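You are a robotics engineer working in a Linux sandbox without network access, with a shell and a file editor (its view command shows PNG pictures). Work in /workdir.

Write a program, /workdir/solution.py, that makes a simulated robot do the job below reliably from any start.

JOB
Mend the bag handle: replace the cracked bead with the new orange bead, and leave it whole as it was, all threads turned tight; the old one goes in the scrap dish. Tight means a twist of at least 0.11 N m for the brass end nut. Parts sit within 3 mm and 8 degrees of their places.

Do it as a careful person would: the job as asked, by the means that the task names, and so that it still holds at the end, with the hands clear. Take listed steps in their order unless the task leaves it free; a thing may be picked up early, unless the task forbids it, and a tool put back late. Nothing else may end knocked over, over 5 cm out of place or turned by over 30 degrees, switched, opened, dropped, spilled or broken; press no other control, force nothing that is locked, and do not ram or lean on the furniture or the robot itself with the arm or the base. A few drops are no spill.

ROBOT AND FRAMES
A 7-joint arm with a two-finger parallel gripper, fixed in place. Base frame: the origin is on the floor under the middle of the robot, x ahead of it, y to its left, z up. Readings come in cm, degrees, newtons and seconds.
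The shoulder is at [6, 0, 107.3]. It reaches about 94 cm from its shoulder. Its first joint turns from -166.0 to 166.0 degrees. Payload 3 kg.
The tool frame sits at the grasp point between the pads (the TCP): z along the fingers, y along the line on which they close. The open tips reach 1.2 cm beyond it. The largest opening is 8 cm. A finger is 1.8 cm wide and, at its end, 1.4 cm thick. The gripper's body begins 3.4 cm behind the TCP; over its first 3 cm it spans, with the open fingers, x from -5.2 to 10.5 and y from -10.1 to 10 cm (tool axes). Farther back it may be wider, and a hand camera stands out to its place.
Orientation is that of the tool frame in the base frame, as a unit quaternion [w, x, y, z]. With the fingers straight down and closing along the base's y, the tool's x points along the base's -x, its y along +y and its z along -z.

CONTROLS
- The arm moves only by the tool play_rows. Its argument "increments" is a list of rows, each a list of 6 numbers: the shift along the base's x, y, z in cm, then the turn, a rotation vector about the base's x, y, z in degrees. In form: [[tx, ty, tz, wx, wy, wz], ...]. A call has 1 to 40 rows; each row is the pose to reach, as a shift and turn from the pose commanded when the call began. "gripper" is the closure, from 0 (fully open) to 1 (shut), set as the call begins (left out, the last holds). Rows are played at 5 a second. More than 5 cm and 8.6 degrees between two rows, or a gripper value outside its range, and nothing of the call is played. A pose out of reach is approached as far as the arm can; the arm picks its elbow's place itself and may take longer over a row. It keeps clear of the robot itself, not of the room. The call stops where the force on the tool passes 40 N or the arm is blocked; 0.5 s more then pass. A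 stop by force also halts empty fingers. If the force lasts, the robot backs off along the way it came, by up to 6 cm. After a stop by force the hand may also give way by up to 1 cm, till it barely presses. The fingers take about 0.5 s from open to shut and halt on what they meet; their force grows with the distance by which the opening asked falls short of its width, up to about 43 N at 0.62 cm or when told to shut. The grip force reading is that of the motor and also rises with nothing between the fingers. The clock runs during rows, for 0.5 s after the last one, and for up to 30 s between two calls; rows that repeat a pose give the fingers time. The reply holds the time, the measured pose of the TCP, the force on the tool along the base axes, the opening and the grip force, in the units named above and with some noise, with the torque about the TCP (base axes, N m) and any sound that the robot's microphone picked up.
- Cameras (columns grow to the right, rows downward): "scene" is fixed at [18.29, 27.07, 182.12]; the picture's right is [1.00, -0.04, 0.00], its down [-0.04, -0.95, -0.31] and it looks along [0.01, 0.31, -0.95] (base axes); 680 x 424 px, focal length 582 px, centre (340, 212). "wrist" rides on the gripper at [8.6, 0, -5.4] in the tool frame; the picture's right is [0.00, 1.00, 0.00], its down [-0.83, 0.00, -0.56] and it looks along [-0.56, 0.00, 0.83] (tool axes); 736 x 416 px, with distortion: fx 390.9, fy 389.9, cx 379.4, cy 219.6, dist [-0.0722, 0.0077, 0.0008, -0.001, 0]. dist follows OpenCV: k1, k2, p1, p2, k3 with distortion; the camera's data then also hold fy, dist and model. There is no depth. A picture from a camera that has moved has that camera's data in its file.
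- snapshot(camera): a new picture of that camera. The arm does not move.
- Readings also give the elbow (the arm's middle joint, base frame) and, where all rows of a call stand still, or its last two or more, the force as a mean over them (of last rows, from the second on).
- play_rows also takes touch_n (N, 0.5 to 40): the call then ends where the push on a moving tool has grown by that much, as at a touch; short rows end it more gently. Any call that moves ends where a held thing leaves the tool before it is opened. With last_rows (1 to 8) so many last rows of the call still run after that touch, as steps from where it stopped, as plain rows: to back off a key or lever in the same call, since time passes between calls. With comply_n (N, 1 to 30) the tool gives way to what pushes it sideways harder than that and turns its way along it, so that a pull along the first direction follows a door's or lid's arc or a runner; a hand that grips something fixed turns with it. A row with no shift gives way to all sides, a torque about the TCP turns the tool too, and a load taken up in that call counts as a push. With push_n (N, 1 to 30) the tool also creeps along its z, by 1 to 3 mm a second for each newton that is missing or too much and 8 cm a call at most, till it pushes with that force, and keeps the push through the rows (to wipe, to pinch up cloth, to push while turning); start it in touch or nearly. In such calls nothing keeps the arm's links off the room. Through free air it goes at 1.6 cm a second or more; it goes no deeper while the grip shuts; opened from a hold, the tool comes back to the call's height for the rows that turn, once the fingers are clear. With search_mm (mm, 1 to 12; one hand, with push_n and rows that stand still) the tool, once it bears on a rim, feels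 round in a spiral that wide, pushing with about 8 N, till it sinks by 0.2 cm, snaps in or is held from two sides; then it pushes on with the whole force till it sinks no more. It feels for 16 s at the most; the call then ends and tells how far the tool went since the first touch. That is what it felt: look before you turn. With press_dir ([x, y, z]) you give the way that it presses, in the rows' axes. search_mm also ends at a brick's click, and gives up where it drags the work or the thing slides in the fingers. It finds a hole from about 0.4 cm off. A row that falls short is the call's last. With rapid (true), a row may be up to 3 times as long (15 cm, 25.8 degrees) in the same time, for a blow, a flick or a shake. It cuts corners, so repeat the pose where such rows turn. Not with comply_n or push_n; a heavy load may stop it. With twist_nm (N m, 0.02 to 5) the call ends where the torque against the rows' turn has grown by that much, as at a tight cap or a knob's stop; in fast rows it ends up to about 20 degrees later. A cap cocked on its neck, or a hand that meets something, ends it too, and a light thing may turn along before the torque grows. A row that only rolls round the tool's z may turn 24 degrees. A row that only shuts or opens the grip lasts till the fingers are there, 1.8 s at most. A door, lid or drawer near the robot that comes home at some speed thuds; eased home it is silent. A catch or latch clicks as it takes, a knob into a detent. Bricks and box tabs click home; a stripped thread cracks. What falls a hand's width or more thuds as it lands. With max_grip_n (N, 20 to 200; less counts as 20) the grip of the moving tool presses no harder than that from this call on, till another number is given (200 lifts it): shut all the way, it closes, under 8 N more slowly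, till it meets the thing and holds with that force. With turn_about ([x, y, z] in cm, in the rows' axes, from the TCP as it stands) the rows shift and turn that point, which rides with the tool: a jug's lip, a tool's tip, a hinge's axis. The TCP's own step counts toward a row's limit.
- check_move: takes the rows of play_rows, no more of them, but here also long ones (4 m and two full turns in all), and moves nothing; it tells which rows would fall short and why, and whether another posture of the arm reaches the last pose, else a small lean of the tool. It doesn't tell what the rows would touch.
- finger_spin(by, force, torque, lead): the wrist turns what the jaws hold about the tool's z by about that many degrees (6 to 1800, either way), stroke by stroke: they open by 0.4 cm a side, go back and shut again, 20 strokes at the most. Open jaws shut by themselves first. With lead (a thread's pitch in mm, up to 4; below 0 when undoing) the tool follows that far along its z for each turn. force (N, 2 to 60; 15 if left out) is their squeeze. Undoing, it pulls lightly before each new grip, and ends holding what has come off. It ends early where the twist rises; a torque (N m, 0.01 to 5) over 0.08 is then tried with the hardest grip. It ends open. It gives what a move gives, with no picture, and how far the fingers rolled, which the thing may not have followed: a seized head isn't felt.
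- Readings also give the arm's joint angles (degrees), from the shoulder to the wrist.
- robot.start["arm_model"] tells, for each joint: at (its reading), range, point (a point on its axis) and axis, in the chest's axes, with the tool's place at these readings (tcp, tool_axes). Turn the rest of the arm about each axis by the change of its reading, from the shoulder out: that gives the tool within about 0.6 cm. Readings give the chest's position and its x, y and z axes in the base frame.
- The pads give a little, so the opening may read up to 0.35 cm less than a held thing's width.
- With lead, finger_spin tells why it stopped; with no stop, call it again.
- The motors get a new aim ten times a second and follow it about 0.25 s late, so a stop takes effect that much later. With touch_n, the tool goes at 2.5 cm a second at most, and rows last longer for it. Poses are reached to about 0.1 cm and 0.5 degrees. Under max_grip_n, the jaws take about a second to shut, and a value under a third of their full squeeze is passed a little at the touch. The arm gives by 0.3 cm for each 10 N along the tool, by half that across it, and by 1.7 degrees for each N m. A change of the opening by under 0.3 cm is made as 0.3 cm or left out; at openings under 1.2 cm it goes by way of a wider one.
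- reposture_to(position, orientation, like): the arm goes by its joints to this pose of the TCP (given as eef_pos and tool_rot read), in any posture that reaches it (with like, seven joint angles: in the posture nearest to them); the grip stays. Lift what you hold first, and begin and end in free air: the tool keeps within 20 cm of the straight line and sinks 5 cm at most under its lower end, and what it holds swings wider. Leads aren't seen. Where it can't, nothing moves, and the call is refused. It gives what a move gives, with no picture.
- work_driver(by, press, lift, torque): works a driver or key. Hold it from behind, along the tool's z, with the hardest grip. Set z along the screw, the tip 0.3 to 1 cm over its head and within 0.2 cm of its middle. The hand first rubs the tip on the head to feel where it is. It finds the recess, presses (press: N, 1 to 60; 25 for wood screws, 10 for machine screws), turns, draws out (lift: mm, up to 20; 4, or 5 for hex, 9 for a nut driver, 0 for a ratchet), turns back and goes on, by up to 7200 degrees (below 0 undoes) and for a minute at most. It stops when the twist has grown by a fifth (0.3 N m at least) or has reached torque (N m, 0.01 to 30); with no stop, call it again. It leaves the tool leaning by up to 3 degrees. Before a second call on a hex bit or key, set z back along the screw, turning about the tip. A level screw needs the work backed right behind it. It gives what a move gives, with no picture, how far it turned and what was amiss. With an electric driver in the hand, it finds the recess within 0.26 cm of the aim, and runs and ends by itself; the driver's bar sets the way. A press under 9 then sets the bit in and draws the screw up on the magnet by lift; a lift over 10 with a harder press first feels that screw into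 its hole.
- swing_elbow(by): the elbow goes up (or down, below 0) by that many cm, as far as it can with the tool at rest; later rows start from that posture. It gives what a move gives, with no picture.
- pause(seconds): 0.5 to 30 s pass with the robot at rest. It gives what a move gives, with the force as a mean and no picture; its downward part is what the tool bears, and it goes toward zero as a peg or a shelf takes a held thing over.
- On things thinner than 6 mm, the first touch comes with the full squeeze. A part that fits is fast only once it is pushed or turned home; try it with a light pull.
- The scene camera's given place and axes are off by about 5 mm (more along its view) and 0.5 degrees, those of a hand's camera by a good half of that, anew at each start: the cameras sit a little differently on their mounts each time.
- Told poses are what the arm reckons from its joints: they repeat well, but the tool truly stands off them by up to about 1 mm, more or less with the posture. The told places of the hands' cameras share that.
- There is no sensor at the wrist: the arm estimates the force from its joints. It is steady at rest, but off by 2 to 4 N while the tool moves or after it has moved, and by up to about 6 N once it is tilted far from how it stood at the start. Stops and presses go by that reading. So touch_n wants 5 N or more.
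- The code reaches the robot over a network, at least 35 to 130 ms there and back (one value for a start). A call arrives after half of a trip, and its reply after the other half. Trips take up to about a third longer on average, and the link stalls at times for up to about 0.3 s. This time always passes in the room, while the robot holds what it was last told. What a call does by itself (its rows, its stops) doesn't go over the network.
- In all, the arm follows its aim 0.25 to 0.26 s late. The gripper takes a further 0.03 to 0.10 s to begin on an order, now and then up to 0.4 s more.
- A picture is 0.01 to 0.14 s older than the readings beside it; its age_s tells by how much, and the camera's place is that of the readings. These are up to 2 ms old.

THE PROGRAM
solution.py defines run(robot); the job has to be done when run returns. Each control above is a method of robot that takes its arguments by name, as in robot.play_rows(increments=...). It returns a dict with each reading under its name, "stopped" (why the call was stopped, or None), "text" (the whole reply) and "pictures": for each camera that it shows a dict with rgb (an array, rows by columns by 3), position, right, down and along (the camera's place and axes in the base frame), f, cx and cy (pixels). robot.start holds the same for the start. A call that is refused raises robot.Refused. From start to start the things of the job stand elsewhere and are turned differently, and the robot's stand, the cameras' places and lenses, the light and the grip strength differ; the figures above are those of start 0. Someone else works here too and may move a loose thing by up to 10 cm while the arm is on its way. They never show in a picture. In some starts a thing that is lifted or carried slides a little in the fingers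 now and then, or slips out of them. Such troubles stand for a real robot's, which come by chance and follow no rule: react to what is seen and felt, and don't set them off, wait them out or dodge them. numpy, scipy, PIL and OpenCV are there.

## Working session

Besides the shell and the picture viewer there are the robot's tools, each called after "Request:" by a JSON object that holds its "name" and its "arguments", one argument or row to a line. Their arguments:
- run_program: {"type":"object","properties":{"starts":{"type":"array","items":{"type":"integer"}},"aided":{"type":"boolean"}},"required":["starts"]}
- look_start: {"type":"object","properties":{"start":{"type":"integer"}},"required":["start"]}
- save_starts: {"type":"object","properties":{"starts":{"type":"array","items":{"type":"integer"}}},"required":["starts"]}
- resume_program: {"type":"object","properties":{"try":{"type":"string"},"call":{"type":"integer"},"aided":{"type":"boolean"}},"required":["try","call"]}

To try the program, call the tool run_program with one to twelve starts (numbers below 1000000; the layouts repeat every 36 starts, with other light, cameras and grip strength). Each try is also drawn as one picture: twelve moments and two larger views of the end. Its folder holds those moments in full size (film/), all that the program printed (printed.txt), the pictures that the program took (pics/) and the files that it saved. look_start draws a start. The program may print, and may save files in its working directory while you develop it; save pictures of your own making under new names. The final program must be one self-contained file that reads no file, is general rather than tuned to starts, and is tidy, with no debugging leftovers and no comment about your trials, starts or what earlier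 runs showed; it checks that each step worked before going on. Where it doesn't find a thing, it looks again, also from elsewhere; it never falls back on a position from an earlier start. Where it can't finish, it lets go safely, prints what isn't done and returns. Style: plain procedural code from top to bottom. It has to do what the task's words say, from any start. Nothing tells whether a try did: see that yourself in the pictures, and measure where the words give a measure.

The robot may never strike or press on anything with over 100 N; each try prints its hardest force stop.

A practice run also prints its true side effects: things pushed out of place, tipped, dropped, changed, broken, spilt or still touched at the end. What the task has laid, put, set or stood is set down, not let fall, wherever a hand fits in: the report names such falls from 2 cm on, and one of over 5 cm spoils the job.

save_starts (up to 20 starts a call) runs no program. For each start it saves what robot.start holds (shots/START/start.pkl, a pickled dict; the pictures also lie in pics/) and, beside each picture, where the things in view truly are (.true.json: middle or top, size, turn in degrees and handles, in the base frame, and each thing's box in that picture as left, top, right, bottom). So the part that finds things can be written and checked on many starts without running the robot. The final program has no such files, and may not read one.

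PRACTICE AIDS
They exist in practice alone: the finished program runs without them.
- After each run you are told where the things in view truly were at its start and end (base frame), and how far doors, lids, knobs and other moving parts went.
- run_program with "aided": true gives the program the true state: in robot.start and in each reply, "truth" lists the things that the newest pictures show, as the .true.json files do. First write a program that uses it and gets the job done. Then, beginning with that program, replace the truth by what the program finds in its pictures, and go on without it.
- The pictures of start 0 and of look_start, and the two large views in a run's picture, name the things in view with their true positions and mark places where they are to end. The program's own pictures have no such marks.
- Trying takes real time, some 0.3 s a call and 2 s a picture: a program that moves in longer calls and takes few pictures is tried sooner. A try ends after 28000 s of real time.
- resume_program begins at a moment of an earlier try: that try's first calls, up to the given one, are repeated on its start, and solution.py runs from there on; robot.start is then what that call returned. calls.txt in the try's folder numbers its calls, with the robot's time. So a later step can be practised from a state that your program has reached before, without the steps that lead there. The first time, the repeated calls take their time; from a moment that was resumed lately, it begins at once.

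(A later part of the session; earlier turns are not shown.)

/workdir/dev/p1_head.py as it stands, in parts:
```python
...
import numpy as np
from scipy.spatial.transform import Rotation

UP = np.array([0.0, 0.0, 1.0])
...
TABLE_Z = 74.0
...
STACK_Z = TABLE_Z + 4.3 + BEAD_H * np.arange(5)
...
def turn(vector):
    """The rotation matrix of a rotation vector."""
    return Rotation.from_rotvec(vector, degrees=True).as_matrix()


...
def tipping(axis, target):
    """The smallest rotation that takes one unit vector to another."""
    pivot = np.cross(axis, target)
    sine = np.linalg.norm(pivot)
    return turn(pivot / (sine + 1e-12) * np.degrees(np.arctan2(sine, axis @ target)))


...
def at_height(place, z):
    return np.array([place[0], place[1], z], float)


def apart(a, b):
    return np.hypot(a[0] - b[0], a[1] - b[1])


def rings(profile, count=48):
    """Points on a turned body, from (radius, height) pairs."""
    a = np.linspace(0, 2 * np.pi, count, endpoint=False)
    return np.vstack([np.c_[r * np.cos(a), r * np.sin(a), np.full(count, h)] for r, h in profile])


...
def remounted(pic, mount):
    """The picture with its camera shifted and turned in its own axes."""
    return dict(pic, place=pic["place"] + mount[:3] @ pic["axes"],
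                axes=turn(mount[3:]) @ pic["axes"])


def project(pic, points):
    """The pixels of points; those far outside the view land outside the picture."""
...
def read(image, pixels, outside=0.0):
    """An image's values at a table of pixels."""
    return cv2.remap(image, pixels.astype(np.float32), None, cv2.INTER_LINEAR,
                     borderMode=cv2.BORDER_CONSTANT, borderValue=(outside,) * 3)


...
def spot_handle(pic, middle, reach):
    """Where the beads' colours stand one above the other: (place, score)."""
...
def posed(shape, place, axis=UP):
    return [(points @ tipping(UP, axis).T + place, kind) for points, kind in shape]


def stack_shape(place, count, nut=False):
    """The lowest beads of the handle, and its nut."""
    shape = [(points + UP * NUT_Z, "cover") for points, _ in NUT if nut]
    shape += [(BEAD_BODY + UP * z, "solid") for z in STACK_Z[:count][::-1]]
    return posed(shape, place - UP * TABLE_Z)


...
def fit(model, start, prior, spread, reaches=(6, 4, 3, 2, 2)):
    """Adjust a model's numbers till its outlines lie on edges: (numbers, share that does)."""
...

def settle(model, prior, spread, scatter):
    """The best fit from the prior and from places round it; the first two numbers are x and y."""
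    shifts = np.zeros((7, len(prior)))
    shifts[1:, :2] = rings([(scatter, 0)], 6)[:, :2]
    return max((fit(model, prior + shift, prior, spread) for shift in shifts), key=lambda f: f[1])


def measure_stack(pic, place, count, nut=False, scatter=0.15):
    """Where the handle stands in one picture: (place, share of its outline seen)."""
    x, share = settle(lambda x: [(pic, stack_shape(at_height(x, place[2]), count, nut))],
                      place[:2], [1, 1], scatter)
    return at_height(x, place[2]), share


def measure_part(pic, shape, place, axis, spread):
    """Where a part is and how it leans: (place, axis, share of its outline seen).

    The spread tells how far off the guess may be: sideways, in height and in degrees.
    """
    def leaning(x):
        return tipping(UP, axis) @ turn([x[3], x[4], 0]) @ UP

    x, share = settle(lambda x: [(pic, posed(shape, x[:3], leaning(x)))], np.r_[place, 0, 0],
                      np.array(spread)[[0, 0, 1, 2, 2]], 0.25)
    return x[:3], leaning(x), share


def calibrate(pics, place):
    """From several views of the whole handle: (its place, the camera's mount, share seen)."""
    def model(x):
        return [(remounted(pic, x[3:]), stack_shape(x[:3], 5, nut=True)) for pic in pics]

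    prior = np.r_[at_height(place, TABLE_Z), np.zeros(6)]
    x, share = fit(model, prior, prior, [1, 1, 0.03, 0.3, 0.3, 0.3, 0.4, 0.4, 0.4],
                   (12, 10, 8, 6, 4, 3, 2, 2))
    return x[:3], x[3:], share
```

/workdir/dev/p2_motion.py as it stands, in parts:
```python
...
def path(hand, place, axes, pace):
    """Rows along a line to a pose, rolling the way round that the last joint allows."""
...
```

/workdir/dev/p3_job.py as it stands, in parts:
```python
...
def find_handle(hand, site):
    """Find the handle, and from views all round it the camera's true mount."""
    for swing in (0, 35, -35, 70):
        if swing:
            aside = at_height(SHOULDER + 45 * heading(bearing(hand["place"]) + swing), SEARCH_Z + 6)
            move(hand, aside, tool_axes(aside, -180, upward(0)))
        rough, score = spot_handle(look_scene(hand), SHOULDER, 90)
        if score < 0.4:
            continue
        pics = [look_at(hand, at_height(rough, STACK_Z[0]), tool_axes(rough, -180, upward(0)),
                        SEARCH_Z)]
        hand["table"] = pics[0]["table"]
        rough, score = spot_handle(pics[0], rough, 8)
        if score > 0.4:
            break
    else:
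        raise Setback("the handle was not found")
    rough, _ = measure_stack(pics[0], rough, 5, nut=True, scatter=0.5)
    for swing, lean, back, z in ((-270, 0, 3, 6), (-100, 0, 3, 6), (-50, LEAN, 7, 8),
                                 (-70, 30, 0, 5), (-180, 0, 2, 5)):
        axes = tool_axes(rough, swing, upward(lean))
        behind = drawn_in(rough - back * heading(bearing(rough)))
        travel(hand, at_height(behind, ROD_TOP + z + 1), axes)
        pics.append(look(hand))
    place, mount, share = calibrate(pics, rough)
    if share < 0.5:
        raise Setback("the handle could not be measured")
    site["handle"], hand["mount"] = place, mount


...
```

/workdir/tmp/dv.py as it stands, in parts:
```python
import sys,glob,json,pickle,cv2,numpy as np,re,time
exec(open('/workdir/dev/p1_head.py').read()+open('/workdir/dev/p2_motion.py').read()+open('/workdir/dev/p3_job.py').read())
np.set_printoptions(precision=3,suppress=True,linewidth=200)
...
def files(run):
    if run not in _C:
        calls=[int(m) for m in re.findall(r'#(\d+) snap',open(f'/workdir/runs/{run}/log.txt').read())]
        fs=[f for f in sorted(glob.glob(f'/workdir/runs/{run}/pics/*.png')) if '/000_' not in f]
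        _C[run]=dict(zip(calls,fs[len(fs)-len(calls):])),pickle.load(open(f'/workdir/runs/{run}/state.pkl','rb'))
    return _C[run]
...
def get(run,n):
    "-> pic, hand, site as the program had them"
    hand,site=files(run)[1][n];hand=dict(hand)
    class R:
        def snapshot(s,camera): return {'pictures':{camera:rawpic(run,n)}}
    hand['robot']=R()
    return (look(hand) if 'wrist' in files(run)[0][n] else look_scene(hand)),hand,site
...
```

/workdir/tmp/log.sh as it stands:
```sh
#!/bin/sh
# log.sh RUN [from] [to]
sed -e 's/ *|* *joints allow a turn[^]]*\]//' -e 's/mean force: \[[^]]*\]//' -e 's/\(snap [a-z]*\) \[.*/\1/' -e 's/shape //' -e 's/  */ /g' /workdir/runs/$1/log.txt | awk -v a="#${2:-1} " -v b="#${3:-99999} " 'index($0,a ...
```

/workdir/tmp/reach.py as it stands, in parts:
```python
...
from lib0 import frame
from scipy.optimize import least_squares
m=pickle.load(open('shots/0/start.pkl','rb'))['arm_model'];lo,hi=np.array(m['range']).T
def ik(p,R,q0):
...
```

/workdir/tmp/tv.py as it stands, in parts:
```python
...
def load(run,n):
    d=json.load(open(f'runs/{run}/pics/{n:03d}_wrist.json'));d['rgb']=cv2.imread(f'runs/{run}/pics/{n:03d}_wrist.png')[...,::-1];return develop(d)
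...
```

Request:
{"name": "run_program", "arguments": {
  "starts": [3,5,6,7,8,10,11,12],
  "aided": true
}}

```text
start 3: the program ran to its end; ended at 633 s after 189 calls; force stops 0; side effects: none; picture: runs/023_start3/film.png
truly, at the start (base frame, cm): cream bead middle [40.5, 60.0, 78.3], turned 0.0 degrees; green bead middle [40.5, 60.0, 80.5], turned 0.0 degrees; orange bead middle [8.0, 53.5, 75.6], turned 0.0 degrees; green bead middle [40.5, 60.0, 84.9], turned 0.0 degrees; cream bead middle [40.5, 60.0, 87.1], turned 0.0 degrees; handle rod middle [40.5, 60.0, 81.7], turned 0.0 degrees; brass end nut middle [40.5, 60.0, 89.8], turned 0.0 degrees; cracked bead middle [40.5, 60.0, 82.7], turned 0.0 degrees; scrap dish top [7.5, 67.5, 74.5], turned 0.0 degrees; bead tray middle [12.5, 52.5, 74.5], turned 0.0 degrees; scrap dish middle [7.5, 67.5, 75.3], turned 0.0 degrees
truly, at the end (base frame, cm): cream bead middle [40.5, 60.0, 78.3], turned -1.0 degrees; green bead middle [40.5, 60.0, 80.5], turned -2.0 degrees; orange bead middle [40.5, 60.0, 82.7], turned -18.0 degrees; green bead middle [40.5, 60.0, 84.9], turned -11.0 degrees; cream bead middle [40.5, 60.0, 87.1], turned 15.0 degrees; handle rod middle [40.5, 60.0, 81.7], turned 0.0 degrees; brass end nut middle [40.5, 60.0, 89.8], turned -170.0 degrees; cracked bead middle [7.0, 66.7, 75.6], turned 34.0 degrees; scrap dish top [7.5, 67.5, 74.5], turned 0.0 degrees; bead tray middle [12.5, 52.5, 74.5], turned 0.0 degrees; repair slip middle [49.5, 83.0, 74.0], turned 7.0 degrees; scrap dish middle [7.5, 67.5, 75.3], turned 0.0 degrees

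start 5: the program ran to its end; ended at 93 s after 56 calls; force stops 0; side effects: none; picture: runs/023_start5/film.png
truly, at the start (base frame, cm): cream bead middle [45.5, 55.0, 78.3], turned 0.0 degrees; green bead middle [45.5, 55.0, 80.5], turned 0.0 degrees; orange bead middle [13.0, 48.5, 75.6], turned 0.0 degrees; green bead middle [45.5, 55.0, 84.9], turned 0.0 degrees; cream bead middle [45.5, 55.0, 87.1], turned 0.0 degrees; handle rod middle [45.5, 55.0, 81.7], turned 0.0 degrees; brass end nut middle [45.5, 55.0, 89.8], turned 0.0 degrees; cracked bead middle [45.5, 55.0, 82.7], turned 0.0 degrees; scrap dish top [33.9, 56.0, 74.5], turned -81.0 degrees; bead tray middle [17.5, 47.5, 74.5], turned 0.0 degrees; scrap dish middle [33.9, 56.0, 75.3], turned -81.0 degrees
truly, at the end (base frame, cm): cream bead middle [45.5, 55.0, 78.3], turned 0.0 degrees; green bead middle [45.5, 55.0, 80.5], turned 0.0 degrees; orange bead middle [13.0, 48.5, 75.6], turned 0.0 degrees; green bead middle [45.5, 55.0, 84.9], turned 0.0 degrees; cream bead middle [45.5, 55.0, 87.1], turned 0.0 degrees; handle rod middle [45.5, 55.0, 81.7], turned 0.0 degrees; brass end nut middle [45.5, 55.0, 89.8], turned 0.0 degrees; cracked bead middle [45.5, 55.0, 82.7], turned 0.0 degrees; scrap dish top [33.9, 56.0, 74.5], turned -81.0 degrees; scrap dish middle [33.9, 56.0, 75.3], turned -81.0 degrees; repair slip middle [54.5, 78.0, 74.0], turned 7.0 degrees; bead tray middle [17.5, 47.5, 74.5], turned 0.0 degrees; clutch bag middle [51.4, 90.6, 81.6], turned -12.0 degrees
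#14 Trying again: the handle could not be measured.
#28 Trying again: the handle could not be measured.
#42 Trying again: the handle could not be measured.
#56 n.py", line 1060, in find_handle
    return _fh(hand, site)
  File "solution.py", line 1023, in g
    try: r = f(*a, **k)
             ~^^^^^^^^^
  File "solution.py", line 594, in find_handle
    raise Setback("the handle could not be measured")
<run_path>.Setback: the handle could not be measured

start 6: the program ran to its end; ended at 592 s after 187 calls; force stops 0; side effects: none; picture: runs/023_start6/film.png
truly, at the start (base frame, cm): cream bead middle [35.5, 65.0, 78.3], turned 0.0 degrees; green bead middle [35.5, 65.0, 80.5], turned 0.0 degrees; orange bead middle [3.0, 58.5, 75.6], turned 0.0 degrees; green bead middle [35.5, 65.0, 84.9], turned 0.0 degrees; cream bead middle [35.5, 65.0, 87.1], turned 0.0 degrees; handle rod middle [35.5, 65.0, 81.7], turned 0.0 degrees; brass end nut middle [35.5, 65.0, 89.8], turned 0.0 degrees; cracked bead middle [35.5, 65.0, 82.7], turned 0.0 degrees; scrap dish top [2.5, 72.5, 74.5], turned 0.0 degrees; bead tray middle [7.5, 57.5, 74.5], turned 0.0 degrees
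truly, at the end (base frame, cm): cream bead middle [35.5, 65.0, 78.3], turned 0.0 degrees; green bead middle [35.5, 65.0, 80.5], turned 0.0 degrees; orange bead middle [35.5, 65.0, 82.7], turned -9.0 degrees; green bead middle [35.5, 65.0, 84.9], turned -7.0 degrees; cream bead middle [35.5, 65.0, 87.1], turned -5.0 degrees; handle rod middle [35.5, 65.0, 81.7], turned 0.0 degrees; brass end nut middle [35.5, 65.0, 89.8], turned 150.0 degrees; cracked bead middle [1.8, 71.7, 75.6], turned 22.0 degrees; scrap dish top [2.5, 72.5, 74.5], turned 0.0 degrees; bead tray middle [7.5, 57.5, 74.5], turned 0.0 degrees; repair slip middle [44.5, 88.0, 74.0], turned 7.0 degrees; scrap dish middle [2.5, 72.5, 75.3], turned 0.0 degrees

start 7: the program ran to its end; ended at 601 s after 193 calls; force stops 0; side effects: none; picture: runs/023_start7/film.png
truly, at the start (base frame, cm): cream bead middle [35.5, 65.0, 78.3], turned 0.0 degrees; green bead middle [35.5, 65.0, 80.5], turned 0.0 degrees; orange bead middle [3.0, 58.5, 75.6], turned 0.0 degrees; green bead middle [35.5, 65.0, 84.9], turned 0.0 degrees; cream bead middle [35.5, 65.0, 87.1], turned 0.0 degrees; handle rod middle [35.5, 65.0, 81.7], turned 0.0 degrees; brass end nut middle [35.5, 65.0, 89.8], turned 0.0 degrees; cracked bead middle [35.5, 65.0, 82.7], turned 0.0 degrees; scrap dish top [2.5, 72.5, 74.5], turned 0.0 degrees
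truly, at the end (base frame, cm): cream bead middle [35.5, 65.0, 78.3], turned 0.0 degrees; green bead middle [35.5, 65.0, 80.5], turned 0.0 degrees; orange bead middle [35.5, 65.0, 82.7], turned -9.0 degrees; green bead middle [35.5, 65.0, 84.9], turned -6.0 degrees; cream bead middle [35.5, 65.0, 87.1], turned -6.0 degrees; handle rod middle [35.5, 65.0, 81.7], turned 0.0 degrees; brass end nut middle [35.5, 65.0, 89.8], turned 147.0 degrees; cracked bead middle [2.1, 72.2, 75.6], turned 26.0 degrees; scrap dish top [2.5, 72.5, 74.5], turned 0.0 degrees; bead tray middle [7.5, 57.5, 74.5], turned 0.0 degrees; repair slip middle [44.5, 88.0, 74.0], turned 7.0 degrees; scrap dish middle [2.5, 72.5, 75.3], turned 0.0 degrees
#123 Trying again: the green part is no longer where it was.

start 8: the program ran to its end; ended at 600 s after 194 calls; force stops 0; side effects: none; picture: runs/023_start8/film.png
truly, at the start (base frame, cm): cream bead middle [45.5, 65.0, 78.3], turned 0.0 degrees; green bead middle [45.5, 65.0, 80.5], turned 0.0 degrees; orange bead middle [13.0, 58.5, 75.6], turned 0.0 degrees; green bead middle [45.5, 65.0, 84.9], turned 0.0 degrees; cream bead middle [45.5, 65.0, 87.1], turned 0.0 degrees; handle rod middle [45.5, 65.0, 81.7], turned 0.0 degrees; brass end nut middle [45.5, 65.0, 89.8], turned 0.0 degrees; cracked bead middle [45.5, 65.0, 82.7], turned 0.0 degrees; scrap dish top [12.5, 72.5, 74.5], turned 0.0 degrees; bead tray middle [17.5, 57.5, 74.5], turned 0.0 degrees
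truly, at the end (base frame, cm): cream bead middle [45.5, 65.0, 78.3], turned 0.0 degrees; green bead middle [45.5, 65.0, 80.5], turned 0.0 degrees; orange bead middle [45.4, 65.0, 82.7], turned -14.0 degrees; green bead middle [45.5, 65.0, 84.9], turned -15.0 degrees; cream bead middle [45.5, 65.0, 87.1], turned -15.0 degrees; handle rod middle [45.5, 65.0, 81.7], turned 0.0 degrees; brass end nut middle [45.5, 65.0, 89.8], turned 144.0 degrees; cracked bead middle [11.9, 71.9, 75.6], turned 42.0 degrees; scrap dish top [12.5, 72.5, 74.5], turned 0.0 degrees; bead tray middle [17.5, 57.5, 74.5], turned 0.0 degrees; repair slip middle [54.5, 88.0, 74.0], turned 7.0 degrees; scrap dish middle [12.5, 72.5, 75.3], turned 0.0 degrees

start 10: the program ran to its end; ended at 607 s after 198 calls; force stops 0; side effects: none; picture: runs/023_start10/film.png
truly, at the start (base frame, cm): cream bead middle [35.5, 65.0, 78.3], turned 0.0 degrees; green bead middle [35.5, 65.0, 80.5], turned 0.0 degrees; orange bead middle [3.0, 58.5, 75.6], turned 0.0 degrees; green bead middle [35.5, 65.0, 84.9], turned 0.0 degrees; cream bead middle [35.5, 65.0, 87.1], turned 0.0 degrees; handle rod middle [35.5, 65.0, 81.7], turned 0.0 degrees; brass end nut middle [35.5, 65.0, 89.8], turned 0.0 degrees; cracked bead middle [35.5, 65.0, 82.7], turned 0.0 degrees; scrap dish top [2.5, 72.5, 74.5], turned 0.0 degrees
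truly, at the end (base frame, cm): cream bead middle [35.5, 65.0, 78.3], turned 0.0 degrees; green bead middle [35.5, 65.0, 80.5], turned 0.0 degrees; orange bead middle [35.5, 65.0, 82.7], turned -10.0 degrees; green bead middle [35.5, 65.0, 84.9], turned -6.0 degrees; cream bead middle [35.5, 65.0, 87.1], turned -21.0 degrees; handle rod middle [35.5, 65.0, 81.7], turned 0.0 degrees; brass end nut middle [35.5, 65.0, 89.8], turned 163.0 degrees; cracked bead middle [2.0, 72.2, 75.6], turned 26.0 degrees; scrap dish top [2.5, 72.5, 74.5], turned 0.0 degrees; bead tray middle [7.5, 57.5, 74.5], turned 0.0 degrees; repair slip middle [44.5, 88.0, 74.0], turned 7.0 degrees; scrap dish middle [2.5, 72.5, 75.3], turned 0.0 degrees
#171 Trying again: the nut part slipped out of the fingers.

start 11: the program ran to its end; ended at 601 s after 194 calls; force stops 0; side effects: none; picture: runs/023_start11/film.png
truly, at the start (base frame, cm): cream bead middle [35.5, 65.0, 78.3], turned 0.0 degrees; green bead middle [35.5, 65.0, 80.5], turned 0.0 degrees; orange bead middle [3.0, 58.5, 75.6], turned 0.0 degrees; green bead middle [35.5, 65.0, 84.9], turned 0.0 degrees; cream bead middle [35.5, 65.0, 87.1], turned 0.0 degrees; handle rod middle [35.5, 65.0, 81.7], turned 0.0 degrees; brass end nut middle [35.5, 65.0, 89.8], turned 0.0 degrees; cracked bead middle [35.5, 65.0, 82.7], turned 0.0 degrees; scrap dish top [24.4, 61.5, 74.5], turned -70.0 degrees
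truly, at the end (base frame, cm): cream bead middle [35.5, 65.0, 78.3], turned -2.0 degrees; green bead middle [35.5, 65.0, 80.5], turned -2.0 degrees; orange bead middle [35.5, 65.0, 82.7], turned -10.0 degrees; green bead middle [35.5, 65.0, 84.9], turned -7.0 degrees; cream bead middle [35.5, 65.0, 87.1], turned 53.0 degrees; handle rod middle [35.5, 65.0, 81.7], turned 0.0 degrees; brass end nut middle [35.5, 65.0, 89.8], turned -121.0 degrees; cracked bead middle [24.1, 61.6, 75.6], turned 2.0 degrees; scrap dish top [24.4, 61.5, 74.5], turned -70.0 degrees; scrap dish middle [24.4, 61.5, 75.3], turned -70.0 degrees; bead tray middle [7.5, 57.5, 74.5], turned 0.0 degrees; repair slip middle [44.5, 88.0, 74.0], turned 7.0 degrees
#145 Trying again: the cream part is no longer where it was.

start 12: the program ran to its end; ended at 599 s after 191 calls; force stops 0; side effects: none; picture: runs/023_start12/film.png
truly, at the start (base frame, cm): cream bead middle [40.5, 65.0, 78.3], turned 0.0 degrees; green bead middle [40.5, 65.0, 80.5], turned 0.0 degrees; orange bead middle [8.0, 58.5, 75.6], turned 0.0 degrees; green bead middle [40.5, 65.0, 84.9], turned 0.0 degrees; cream bead middle [40.5, 65.0, 87.1], turned 0.0 degrees; handle rod middle [40.5, 65.0, 81.7], turned 0.0 degrees; brass end nut middle [40.5, 65.0, 89.8], turned 0.0 degrees; cracked bead middle [40.5, 65.0, 82.7], turned 0.0 degrees; scrap dish top [32.2, 73.5, 74.5], turned 75.0 degrees; bead tray middle [12.5, 57.5, 74.5], turned 0.0 degrees
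truly, at the end (base frame, cm): cream bead middle [40.5, 65.0, 78.3], turned -1.0 degrees; green bead middle [40.5, 65.0, 80.5], turned -1.0 degrees; orange bead middle [40.5, 65.0, 82.7], turned -13.0 degrees; green bead middle [40.5, 65.0, 84.9], turned -2.0 degrees; cream bead middle [40.5, 65.0, 87.1], turned -2.0 degrees; handle rod middle [40.5, 65.0, 81.7], turned 0.0 degrees; brass end nut middle [40.5, 65.0, 89.8], turned 146.0 degrees; cracked bead middle [31.7, 73.1, 75.6], turned 17.0 degrees; scrap dish top [32.2, 73.5, 74.5], turned 75.0 degrees; scrap dish middle [32.2, 73.5, 75.3], turned 75.0 degrees; bead tray middle [12.5, 57.5, 74.5], turned 0.0 degrees; repair slip middle [49.5, 88.0, 74.0], turned 7.0 degrees
```

```bash
cd /workdir && W=230 tmp/log.sh 023_start5 1 15 | grep -v play_r; grep calibrate runs/02[23]*/log.txt | sed 's/.*start\([0-9]*\).*->/\1/'; echo; W=330 tmp/log.sh 023_start10 166 175 | grep -v -E "spot_|measure_part|roomiest"; grep -E "#1(66|70|72|73|74|75) snap" runs/023_start10/log.txt | grep -o "#[0-9]* snap\|('brass[^)]*)" | paste - - ; for s in 7 11; do echo start $s; grep -E "snap" runs/023_start$s/log.txt | awk -v s=$s '{n=substr($1,2)+0; if ((s==7&&n>=118&&n<=128)||(s==11&&n>=140&&n<=150)) print}' | cut -c1-420; done
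```

```text
 #1 snap scene
 = spot_handle [ 6. 0. 107.3] 90 -> [[46.8 55.2 74. ], 0.70]
 #3 snap wrist
 = spot_handle [46.8 55.2 74. ] 8 -> [[46. 55.2 74. ], 0.84]
 = measure_stack [46. 55.2 74. ] 5 -> [[46.06 54.84 74. ], 0.89]
 #5 snap wrist
 #8 snap wrist
 #10 snap wrist
 #12 snap wrist
 #14 snap wrist
 = calibrate [{}, {}, {}, {}, {}, {}] [46.06 54.84 74. ] -> [[46.23 54.8 74. ], [-0.24 -0.14 0.09 0.32 -0.12 0.34], 0.47]
 SETBACK find_handle the handle could not be measured
> find_handle 
 #15 snap scene
0 [[40.3  65.02 73.98], [ 0.09  0.02 -0.33  0.01  0.11 -0.18], 0.92]
1 [[35.54 59.92 74.  ], [-0.25  0.07  0.5  -0.13 -0.11  0.02], 0.86]
2 [[35.39 59.88 73.99], [ 0.11  0.22 -0.17  0.28 -0.   -0.31], 0.91]
29 [[45.49 69.83 74.02], [ 0.26  0.09 -0.02 -0.16  0.11 -0.22], 0.86]
4 [[60.33 17.24 74.  ], [-0.34  0.13  0.28  0.   -0.1  -0.24], 0.91]
9 [[45.4  64.96 74.03], [-0.26  0.29 -0.3   0.13 -0.15 -0.41], 0.89]
10 [[35.46 64.95 74.01], [-0.08 -0.11  0.07  0.04 -0.14 -0.24], 0.92]
11 [[35.63 64.81 73.99], [ 0.38  0.21 -0.04 -0.06  0.05 -0.01], 0.91]
12 [[40.66 65.04 74.02], [-0.25  0.04  0.35  0.02 -0.21 -0.18], 0.94]
3 [[40.43 59.99 74.01], [-0.18 -0.14 -0.03 -0.35 -0.26  0.19], 0.92]
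5 [[46.23 54.8  74.  ], [-0.24 -0.14  0.09  0.32 -0.12  0.34], 0.47]
5 [[46.25 54.79 73.99], [-0.21 -0.12  0.14  0.25 -0.04  0.15], 0.47]
5 [[46.22 54.79 74.  ], [-0.27 -0.08  0.11  0.19 -0.16  0.25], 0.46]
5 [[46.25 54.77 74.  ], [-0.22 -0.1   0.1   0.2  -0.06  0.18], 0.46]
6 [[35.56 65.02 74.02], [ 0.32  0.07  0.15  0.2   0.14 -0.04], 0.91]
7 [[35.55 65.06 74.01], [-0.04  0.01 -0.27  0.07 -0.15  0.1 ], 0.89]
8 [[45.53 64.9  74.01], [-0.17  0.08  0.13 -0.2  -0.07 -0.22], 0.84]

 #166 play_r 8 t426 [12.66 54.88 80.4 ] F [-1.9 -1.7 -0.4] gap 2.89 q [ 80 27 2 126 -2 27 -59]
 #167 snap wrist
 #168 play_r 3 t427 [12.59 54.83 78.54] F [-1.5 -1.9 2.2] gap 2.89 q [ 81 30 2 126 -3 25 -58]
 #169 play_r 6 {'touch_n': 9} t429 [12.58 54.88 75.94] F [-0.9 -0.7 0. ] gap 2.89 q [ 81 34 2 124 -3 22 -58]
 #170 play_r 3 {'gripper': 1.0, 'max_grip_n': 25} t430 [12.58 54.88 75.93] F [-0.7 -0.8 -0.2] gap 1.89 q [ 81 34 2 124 -3 22 -58] 
 = grip nut [12.59 54.85 74.5 ] -> None
 held [0.02 0.02 1.43] axis lean 0.1 side -0.0
 #171 play_r 10 t432 [12.61 54.87 82.56] F [-0.4 -0.5 0.1] gap 0.0 q [ 82 24 2 126 -2 29 -59] STOP stopped in row 4: the held thing left the tool; the commanded pose is now the measured one | stopped in row 4: the held thing left the tool; the commanded pose is now the measured one
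 SETBACK pick_up the nut part slipped out of the fingers
 SETBACK add_nut the nut part slipped out of the fingers
#172 play_r 7 t434 [12.63 54.83 92.61] F [-0.3 -0.7 1.2] gap 0.0 q [ 80 12 3 126 -1 42 -59]
> add_nut 
 > pick_up nut 
 #173 play_r 2 {'gripper': 0.6375} t435 [12.63 54.83 92.61] F [-0.4 -0.7 1.3] gap 2.89 q [ 80 12 3 126 -1 42 -59] 
 > find_part nut 
 #174 play_r 17 t439 [ 1.05 52.44 94.59] F [-1.6 -3.3 0.7] gap 2.89 q [ 94 5 9 138 -74 42 -56]
 #175 snap wrist
#175 snap	('brass e', [13.3, 55.1, 76.1], 0)
start 7
      #119 snap wrist [('orange ', [35.5, 65.0, 82.7], 0), ('green b', [7.6, 55.2, 75.6], 0), ('cream b', [12.5, 55.2, 75.6], 0), ('brass e', [12.6, 60.1, 76.1], 0), ('cracked', [2.1, 72.2, 75.6], 0), ('scrap d', [2.5, 72.5, 74.5], None), ('bead tr', [7.5, 57.5, 74.5], 0), ('scrap d', [2.5, 72.5, 75.3], 0), ('bag han', [-9.2, 91.6, 87.3], 0)]
    #123 snap wrist [('orange ', [35.5, 65.0, 82.7], 0), ('cream b', [12.5, 55.2, 75.6], 0), ('brass e', [12.6, 60.1, 76.1], 0), ('scrap d', [2.5, 72.5, 74.5], None), ('bead tr', [7.5, 57.5, 74.5], 0), ('scrap d', [2.5, 72.5, 75.3], 0), ('bag han', [-9.2, 91.6, 87.3], 0)]
      #127 snap wrist [('orange ', [35.5, 65.0, 82.7], 0), ('green b', [3.7, 60.4, 75.6], 0), ('cream b', [12.5, 55.2, 75.6], 0), ('brass e', [12.6, 60.1, 76.1], 0), ('cracked', [2.1, 72.2, 75.6], 0), ('scrap d', [2.5, 72.5, 74.5], None), ('bead tr', [7.5, 57.5, 74.5], 0), ('scrap d', [2.5, 72.5, 75.3], 0), ('bag han', [-9.2, 91.6, 87.3], 0)]
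start 11
      #141 snap wrist [('orange ', [35.5, 65.0, 82.7], 0), ('cream b', [12.5, 55.3, 75.6], 0), ('brass e', [12.5, 59.9, 76.1], 0), ('cracked', [24.1, 61.6, 75.6], 0), ('scrap d', [24.4, 61.5, 74.5], None), ('bead tr', [7.5, 57.5, 74.5], 0), ('scrap d', [24.4, 61.5, 75.3], 0)]
    #145 snap wrist [('orange ', [35.5, 65.0, 82.7], 0), ('cream b', [7.4, 56.6, 75.6], 0), ('brass e', [12.5, 59.9, 76.1], 0), ('cracked', [24.1, 61.6, 75.6], 0), ('scrap d', [24.4, 61.5, 74.5], None), ('bead tr', [7.5, 57.5, 74.5], 0), ('scrap d', [24.4, 61.5, 75.3], 0), ('bag han', [6.4, 97.9, 87.3], 0)]
      #149 snap wrist [('orange ', [35.5, 65.0, 82.7], 0), ('cream b', [7.4, 56.6, 75.6], 0), ('brass e', [12.5, 59.9, 76.1], 0), ('cracked', [24.1, 61.6, 75.6], 0), ('scrap d', [24.4, 61.5, 74.5], None), ('bead tr', [7.5, 57.5, 74.5], 0), ('scrap d', [24.4, 61.5, 75.3], 0)]
```

```bash
cd /workdir && python3 tmp/dv.py 023_start5 3 5 8 10 12 14
```

```text
(no output)
```

View /workdir/tmp/c.png

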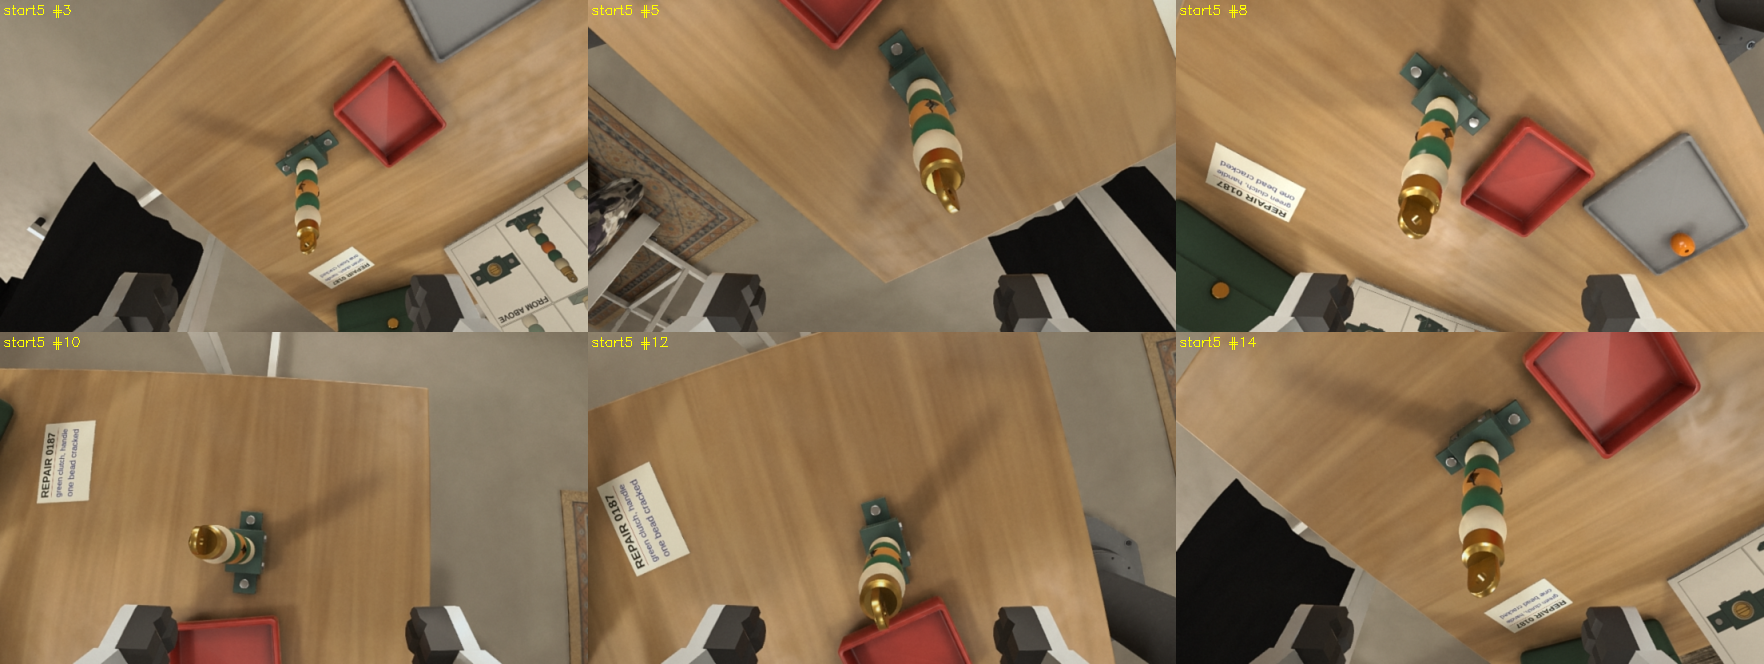

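```bash
cd /workdir
python3 - <<'E'
p='/workdir/dev/p1_head.py'; s=open(p).read()
s=s.replace('from scipy.spatial.transform import Rotation','from scipy.optimize import least_squares\nfrom scipy.spatial.transform import Rotation')
a=s.index('def settle(')
s=s[:a]+'''def settle(model, prior, spread, scatter):
    """The best fit from the prior and from places round it; the first two numbers are x and y."""
    shifts = np.vstack([np.zeros(3)] + [rings([(radius, 0)], 6 * (1 + i))
                                        for i, radius in enumerate(scatter)])
    starts = prior + np.pad(shifts[:, :2], ((0, 0), (0, len(prior) - 2)))
    return max((fit(model, start, prior, spread) for start in starts), key=lambda f: f[1])


def measure_stack(pic, place, count, nut=False, scatter=(0.15,)):
    """Where the handle stands in one picture: (place, share of its outline seen)."""
    x, share = settle(lambda x: [(pic, stack_shape(at_height(x, place[2]), count, nut))],
                      place[:2], [1, 1], scatter)
    return at_height(x, place[2]), share


def measure_part(pic, shape, place, axis, spread):
    """Where a part is and how it leans: (place, axis, share of its outline seen).

    The spread tells how far off the guess may be: sideways, in height and in degrees.
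    """
    def leaning(x):
        return tipping(UP, axis) @ turn([x[3], x[4], 0]) @ UP

    x, share = settle(lambda x: [(pic, posed(shape, x[:3], leaning(x)))], np.r_[place, 0, 0],
                      np.array(spread)[[0, 0, 1, 2, 2]], (0.25,))
    return x[:3], leaning(x), share


def calibrate(pics, place):
    """From several views of the whole handle: (its place, the camera's mount, share seen)."""
    prior = np.r_[place, np.zeros(6)]
    spread = np.array([1, 1, 0.03, 0.3, 0.3, 0.3, 0.4, 0.4, 0.4])
    rod = np.outer(STACK_Z[2:] - TABLE_Z, UP)
    seen = [project(pic, measure_stack(pic, place, 5, True, (0.4, 0.8, 1.2))[0] + rod)
            for pic in pics]

    def misses(x):
        shown = [project(remounted(pic, x[3:]), x[:3] + rod) for pic in pics]
        return np.r_[np.ravel(np.subtract(shown, seen)) / 3, (x - prior) / spread]

    def model(x):
        return [(remounted(pic, x[3:]), stack_shape(x[:3], 5, nut=True)) for pic in pics]

    start = least_squares(misses, prior, loss="soft_l1").x
    x, share = fit(model, start, prior, spread, (10, 8, 6, 4, 3, 2, 2))
    return x[:3], x[3:], share
'''
open(p,'w').write(s)
p='/workdir/dev/p3_job.py'; s=open(p).read()
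s=s.replace('nut=True, scatter=0.5)','nut=True, scatter=(0.4, 0.8))')
open(p,'w').write(s)
E
cat > tmp/tcal.py <<'E'
import sys; sys.path.insert(0,'/workdir/tmp')
from dv import *
from multiprocessing import Pool
def job(run):
    cv2.setNumThreads(1)
    rng=np.random.default_rng(len(run))
    ns=[n for n in sorted(files(run)[0]) if 'wrist' in files(run)[0][n]][:6]
    out=[]
    for trial in range(3):
        extra=np.zeros(6) if trial==0 else rng.normal(size=6)*[.2,.2,.2,.4,.4,.4]
        pics=[remounted(get(run,n)[0],extra) for n in ns]
        H=pickle.load(open(f'/workdir/runs/{run}/cal.pkl','rb'))['handle']
        t=time.process_time()
        rough,_=spot_handle(pics[0],H,8)
        rough,_=measure_stack(pics[0],rough,5,True,(0.4,0.8))
        p,m,sh=calibrate(pics,rough)
        out.append(f'{run} off {apart(rough,p):.2f} {p} {m+extra} {sh:.2f} {time.process_time()-t:.0f}s')
    return '\n'.join(out)
if __name__=='__main__':
    with Pool(4) as P:
        for r in P.imap(job,sys.argv[1:]): print(r)
E
nproc; OMP_NUM_THREADS=1 python3 tmp/tcal.py 023_start5 022_start29 022_start1 023_start8 023_start11 022_start4
```

```text
2
023_start5 off 0.52 [45.546 54.875 74.012] [ 0.374 -0.401 -0.093  0.275 -0.088  0.074] 0.91 7s
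023_start5 off 0.62 [45.546 54.876 74.011] [ 0.37  -0.403 -0.095  0.282 -0.099  0.076] 0.90 7s
023_start5 off 0.38 [45.546 54.875 74.012] [ 0.37  -0.4   -0.089  0.267 -0.093  0.06 ] 0.90 7s
022_start29 off 0.17 [45.494 69.834 74.015] [ 0.258  0.087 -0.019 -0.16   0.112 -0.222] 0.86 7s
022_start29 off 0.21 [45.494 69.833 74.016] [ 0.254  0.095 -0.015 -0.185  0.103 -0.239] 0.86 7s
022_start29 off 0.68 [45.493 69.834 74.015] [ 0.273  0.099 -0.019 -0.202  0.151 -0.222] 0.86 7s
022_start1 off 0.19 [35.541 59.917 73.998] [-0.251  0.069  0.504 -0.128 -0.105  0.02 ] 0.86 7s
022_start1 off 0.06 [35.541 59.918 73.997] [-0.255  0.066  0.501 -0.121 -0.113  0.02 ] 0.86 7s
022_start1 off 0.53 [35.541 59.917 73.997] [-0.257  0.075  0.505 -0.136 -0.114  0.005] 0.86 7s
023_start8 off 0.14 [45.535 64.899 74.013] [-0.172  0.078  0.134 -0.199 -0.069 -0.224] 0.84 7s
023_start8 off 0.05 [45.535 64.901 74.012] [-0.179  0.072  0.128 -0.185 -0.084 -0.223] 0.84 7s
023_start8 off 0.49 [45.536 64.9   74.014] [-0.178  0.085  0.134 -0.213 -0.08  -0.256] 0.83 7s
023_start11 off 0.40 [35.625 64.811 73.992] [ 0.379  0.209 -0.038 -0.057  0.049 -0.011] 0.91 7s
023_start11 off 0.25 [35.626 64.81  73.993] [ 0.378  0.211 -0.032 -0.069  0.046 -0.026] 0.91 7s
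023_start11 off 0.96 [35.625 64.81  73.994] [ 0.386  0.215 -0.039 -0.081  0.071 -0.009] 0.91 7s
022_start4 off 0.34 [60.332 17.243 73.996] [-0.343  0.13   0.278  0.004 -0.105 -0.238] 0.91 7s
022_start4 off 0.31 [60.332 17.243 73.995] [-0.346  0.126  0.276  0.013 -0.112 -0.236] 0.91 7s
022_start4 off 0.63 [60.332 17.243 73.996] [-0.346  0.138  0.278 -0.008 -0.111 -0.257] 0.91 6s
```

```bash
cd /workdir && cat > tmp/nut.py <<'E'
import sys,glob,json,re
for d in sorted(glob.glob('/workdir/runs/'+sys.argv[1])):
    L=open(d+'/log.txt').read()
    i=L.rfind('> screw_on')
    if i<0: continue
    T=L[i:]
    rolled=[float(x) for x in re.findall(r'fingers rolled: (-?[\d.]+)',T)]
    zs=re.findall(r'finger .*? t\d+ \[\S+ +\S+ +([\d.]+)',T.replace('[ ','['))
    fs=sorted(glob.glob(d+'/pics/*wrist.true.json'))
    print(d[14:],rolled,sum(rolled),zs,re.findall(r'held \[.*',T)[:1],len(fs))
E
python3 tmp/nut.py '02[23]*'; ls runs/023_start3/pics | tail -4
```

```text
022_start0 [1020.0, 1070.0, 85.0] 2175.0 ['89.73', '89.46', '89.44'] ['held [0.09 0.06 1.41] axis lean -0.2 side 0.6'] 0
022_start1 [1030.0, 1080.0, 175.0] 2285.0 ['89.94', '89.68', '89.69'] ['held [ 0.11 -0.07  1.47] axis lean -1.0 side -0.5'] 0
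022_start2 [1030.0, 1070.0, 101.0] 2201.0 ['89.94', '89.74', '89.73'] ['held [0.15 0.13 1.48] axis lean 0.1 side 0.3'] 0
022_start4 [1040.0, 1070.0, 64.0] 2174.0 ['89.94', '89.75', '89.71'] ['held [ 0.06 -0.03  1.41] axis lean -1.0 side -0.5'] 0
022_start9 [1010.0, 1080.0, 85.0] 2175.0 ['89.99', '89.77', '89.79'] ['held [-0.02  0.13  1.53] axis lean -1.5 side 0.3'] 0
023_start10 [1200.0, 959.0] 2159.0 ['89.95', '89.75'] ['held [ 0.11 -0.    1.46] axis lean -1.1 side -0.3'] 0
023_start11 [1200.0, 984.0] 2184.0 ['90.06', '90.02'] ['held [ 0.05 -0.    1.38] axis lean -0.5 side -0.2'] 0
023_start12 [1190.0, 995.0] 2185.0 ['89.9', '89.76'] ['held [ 0.01 -0.09  1.37] axis lean -0.2 side -0.6'] 0
023_start3 [1020.0, 1080.0, 125.0] 2225.0 ['90.02', '89.65', '89.6'] ['held [0.1  0.05 1.46] axis lean -0.3 side 0.5'] 0
023_start6 [1190.0, 995.0] 2185.0 ['89.82', '89.72'] ['held [-0.    0.05  1.39] axis lean -1.1 side 0.4'] 0
023_start7 [1200.0, 985.0] 2185.0 ['89.87', '89.63'] ['held [0.   0.07 1.33] axis lean 0.1 side 0.4'] 0
023_start8 [1190.0, 984.0] 2174.0 ['90.08', '89.98'] ['held [ 0.08 -0.12  1.46] axis lean -1.0 side -0.1'] 0
196_wrist.json
196_wrist.png
214_wrist.json
214_wrist.png
```

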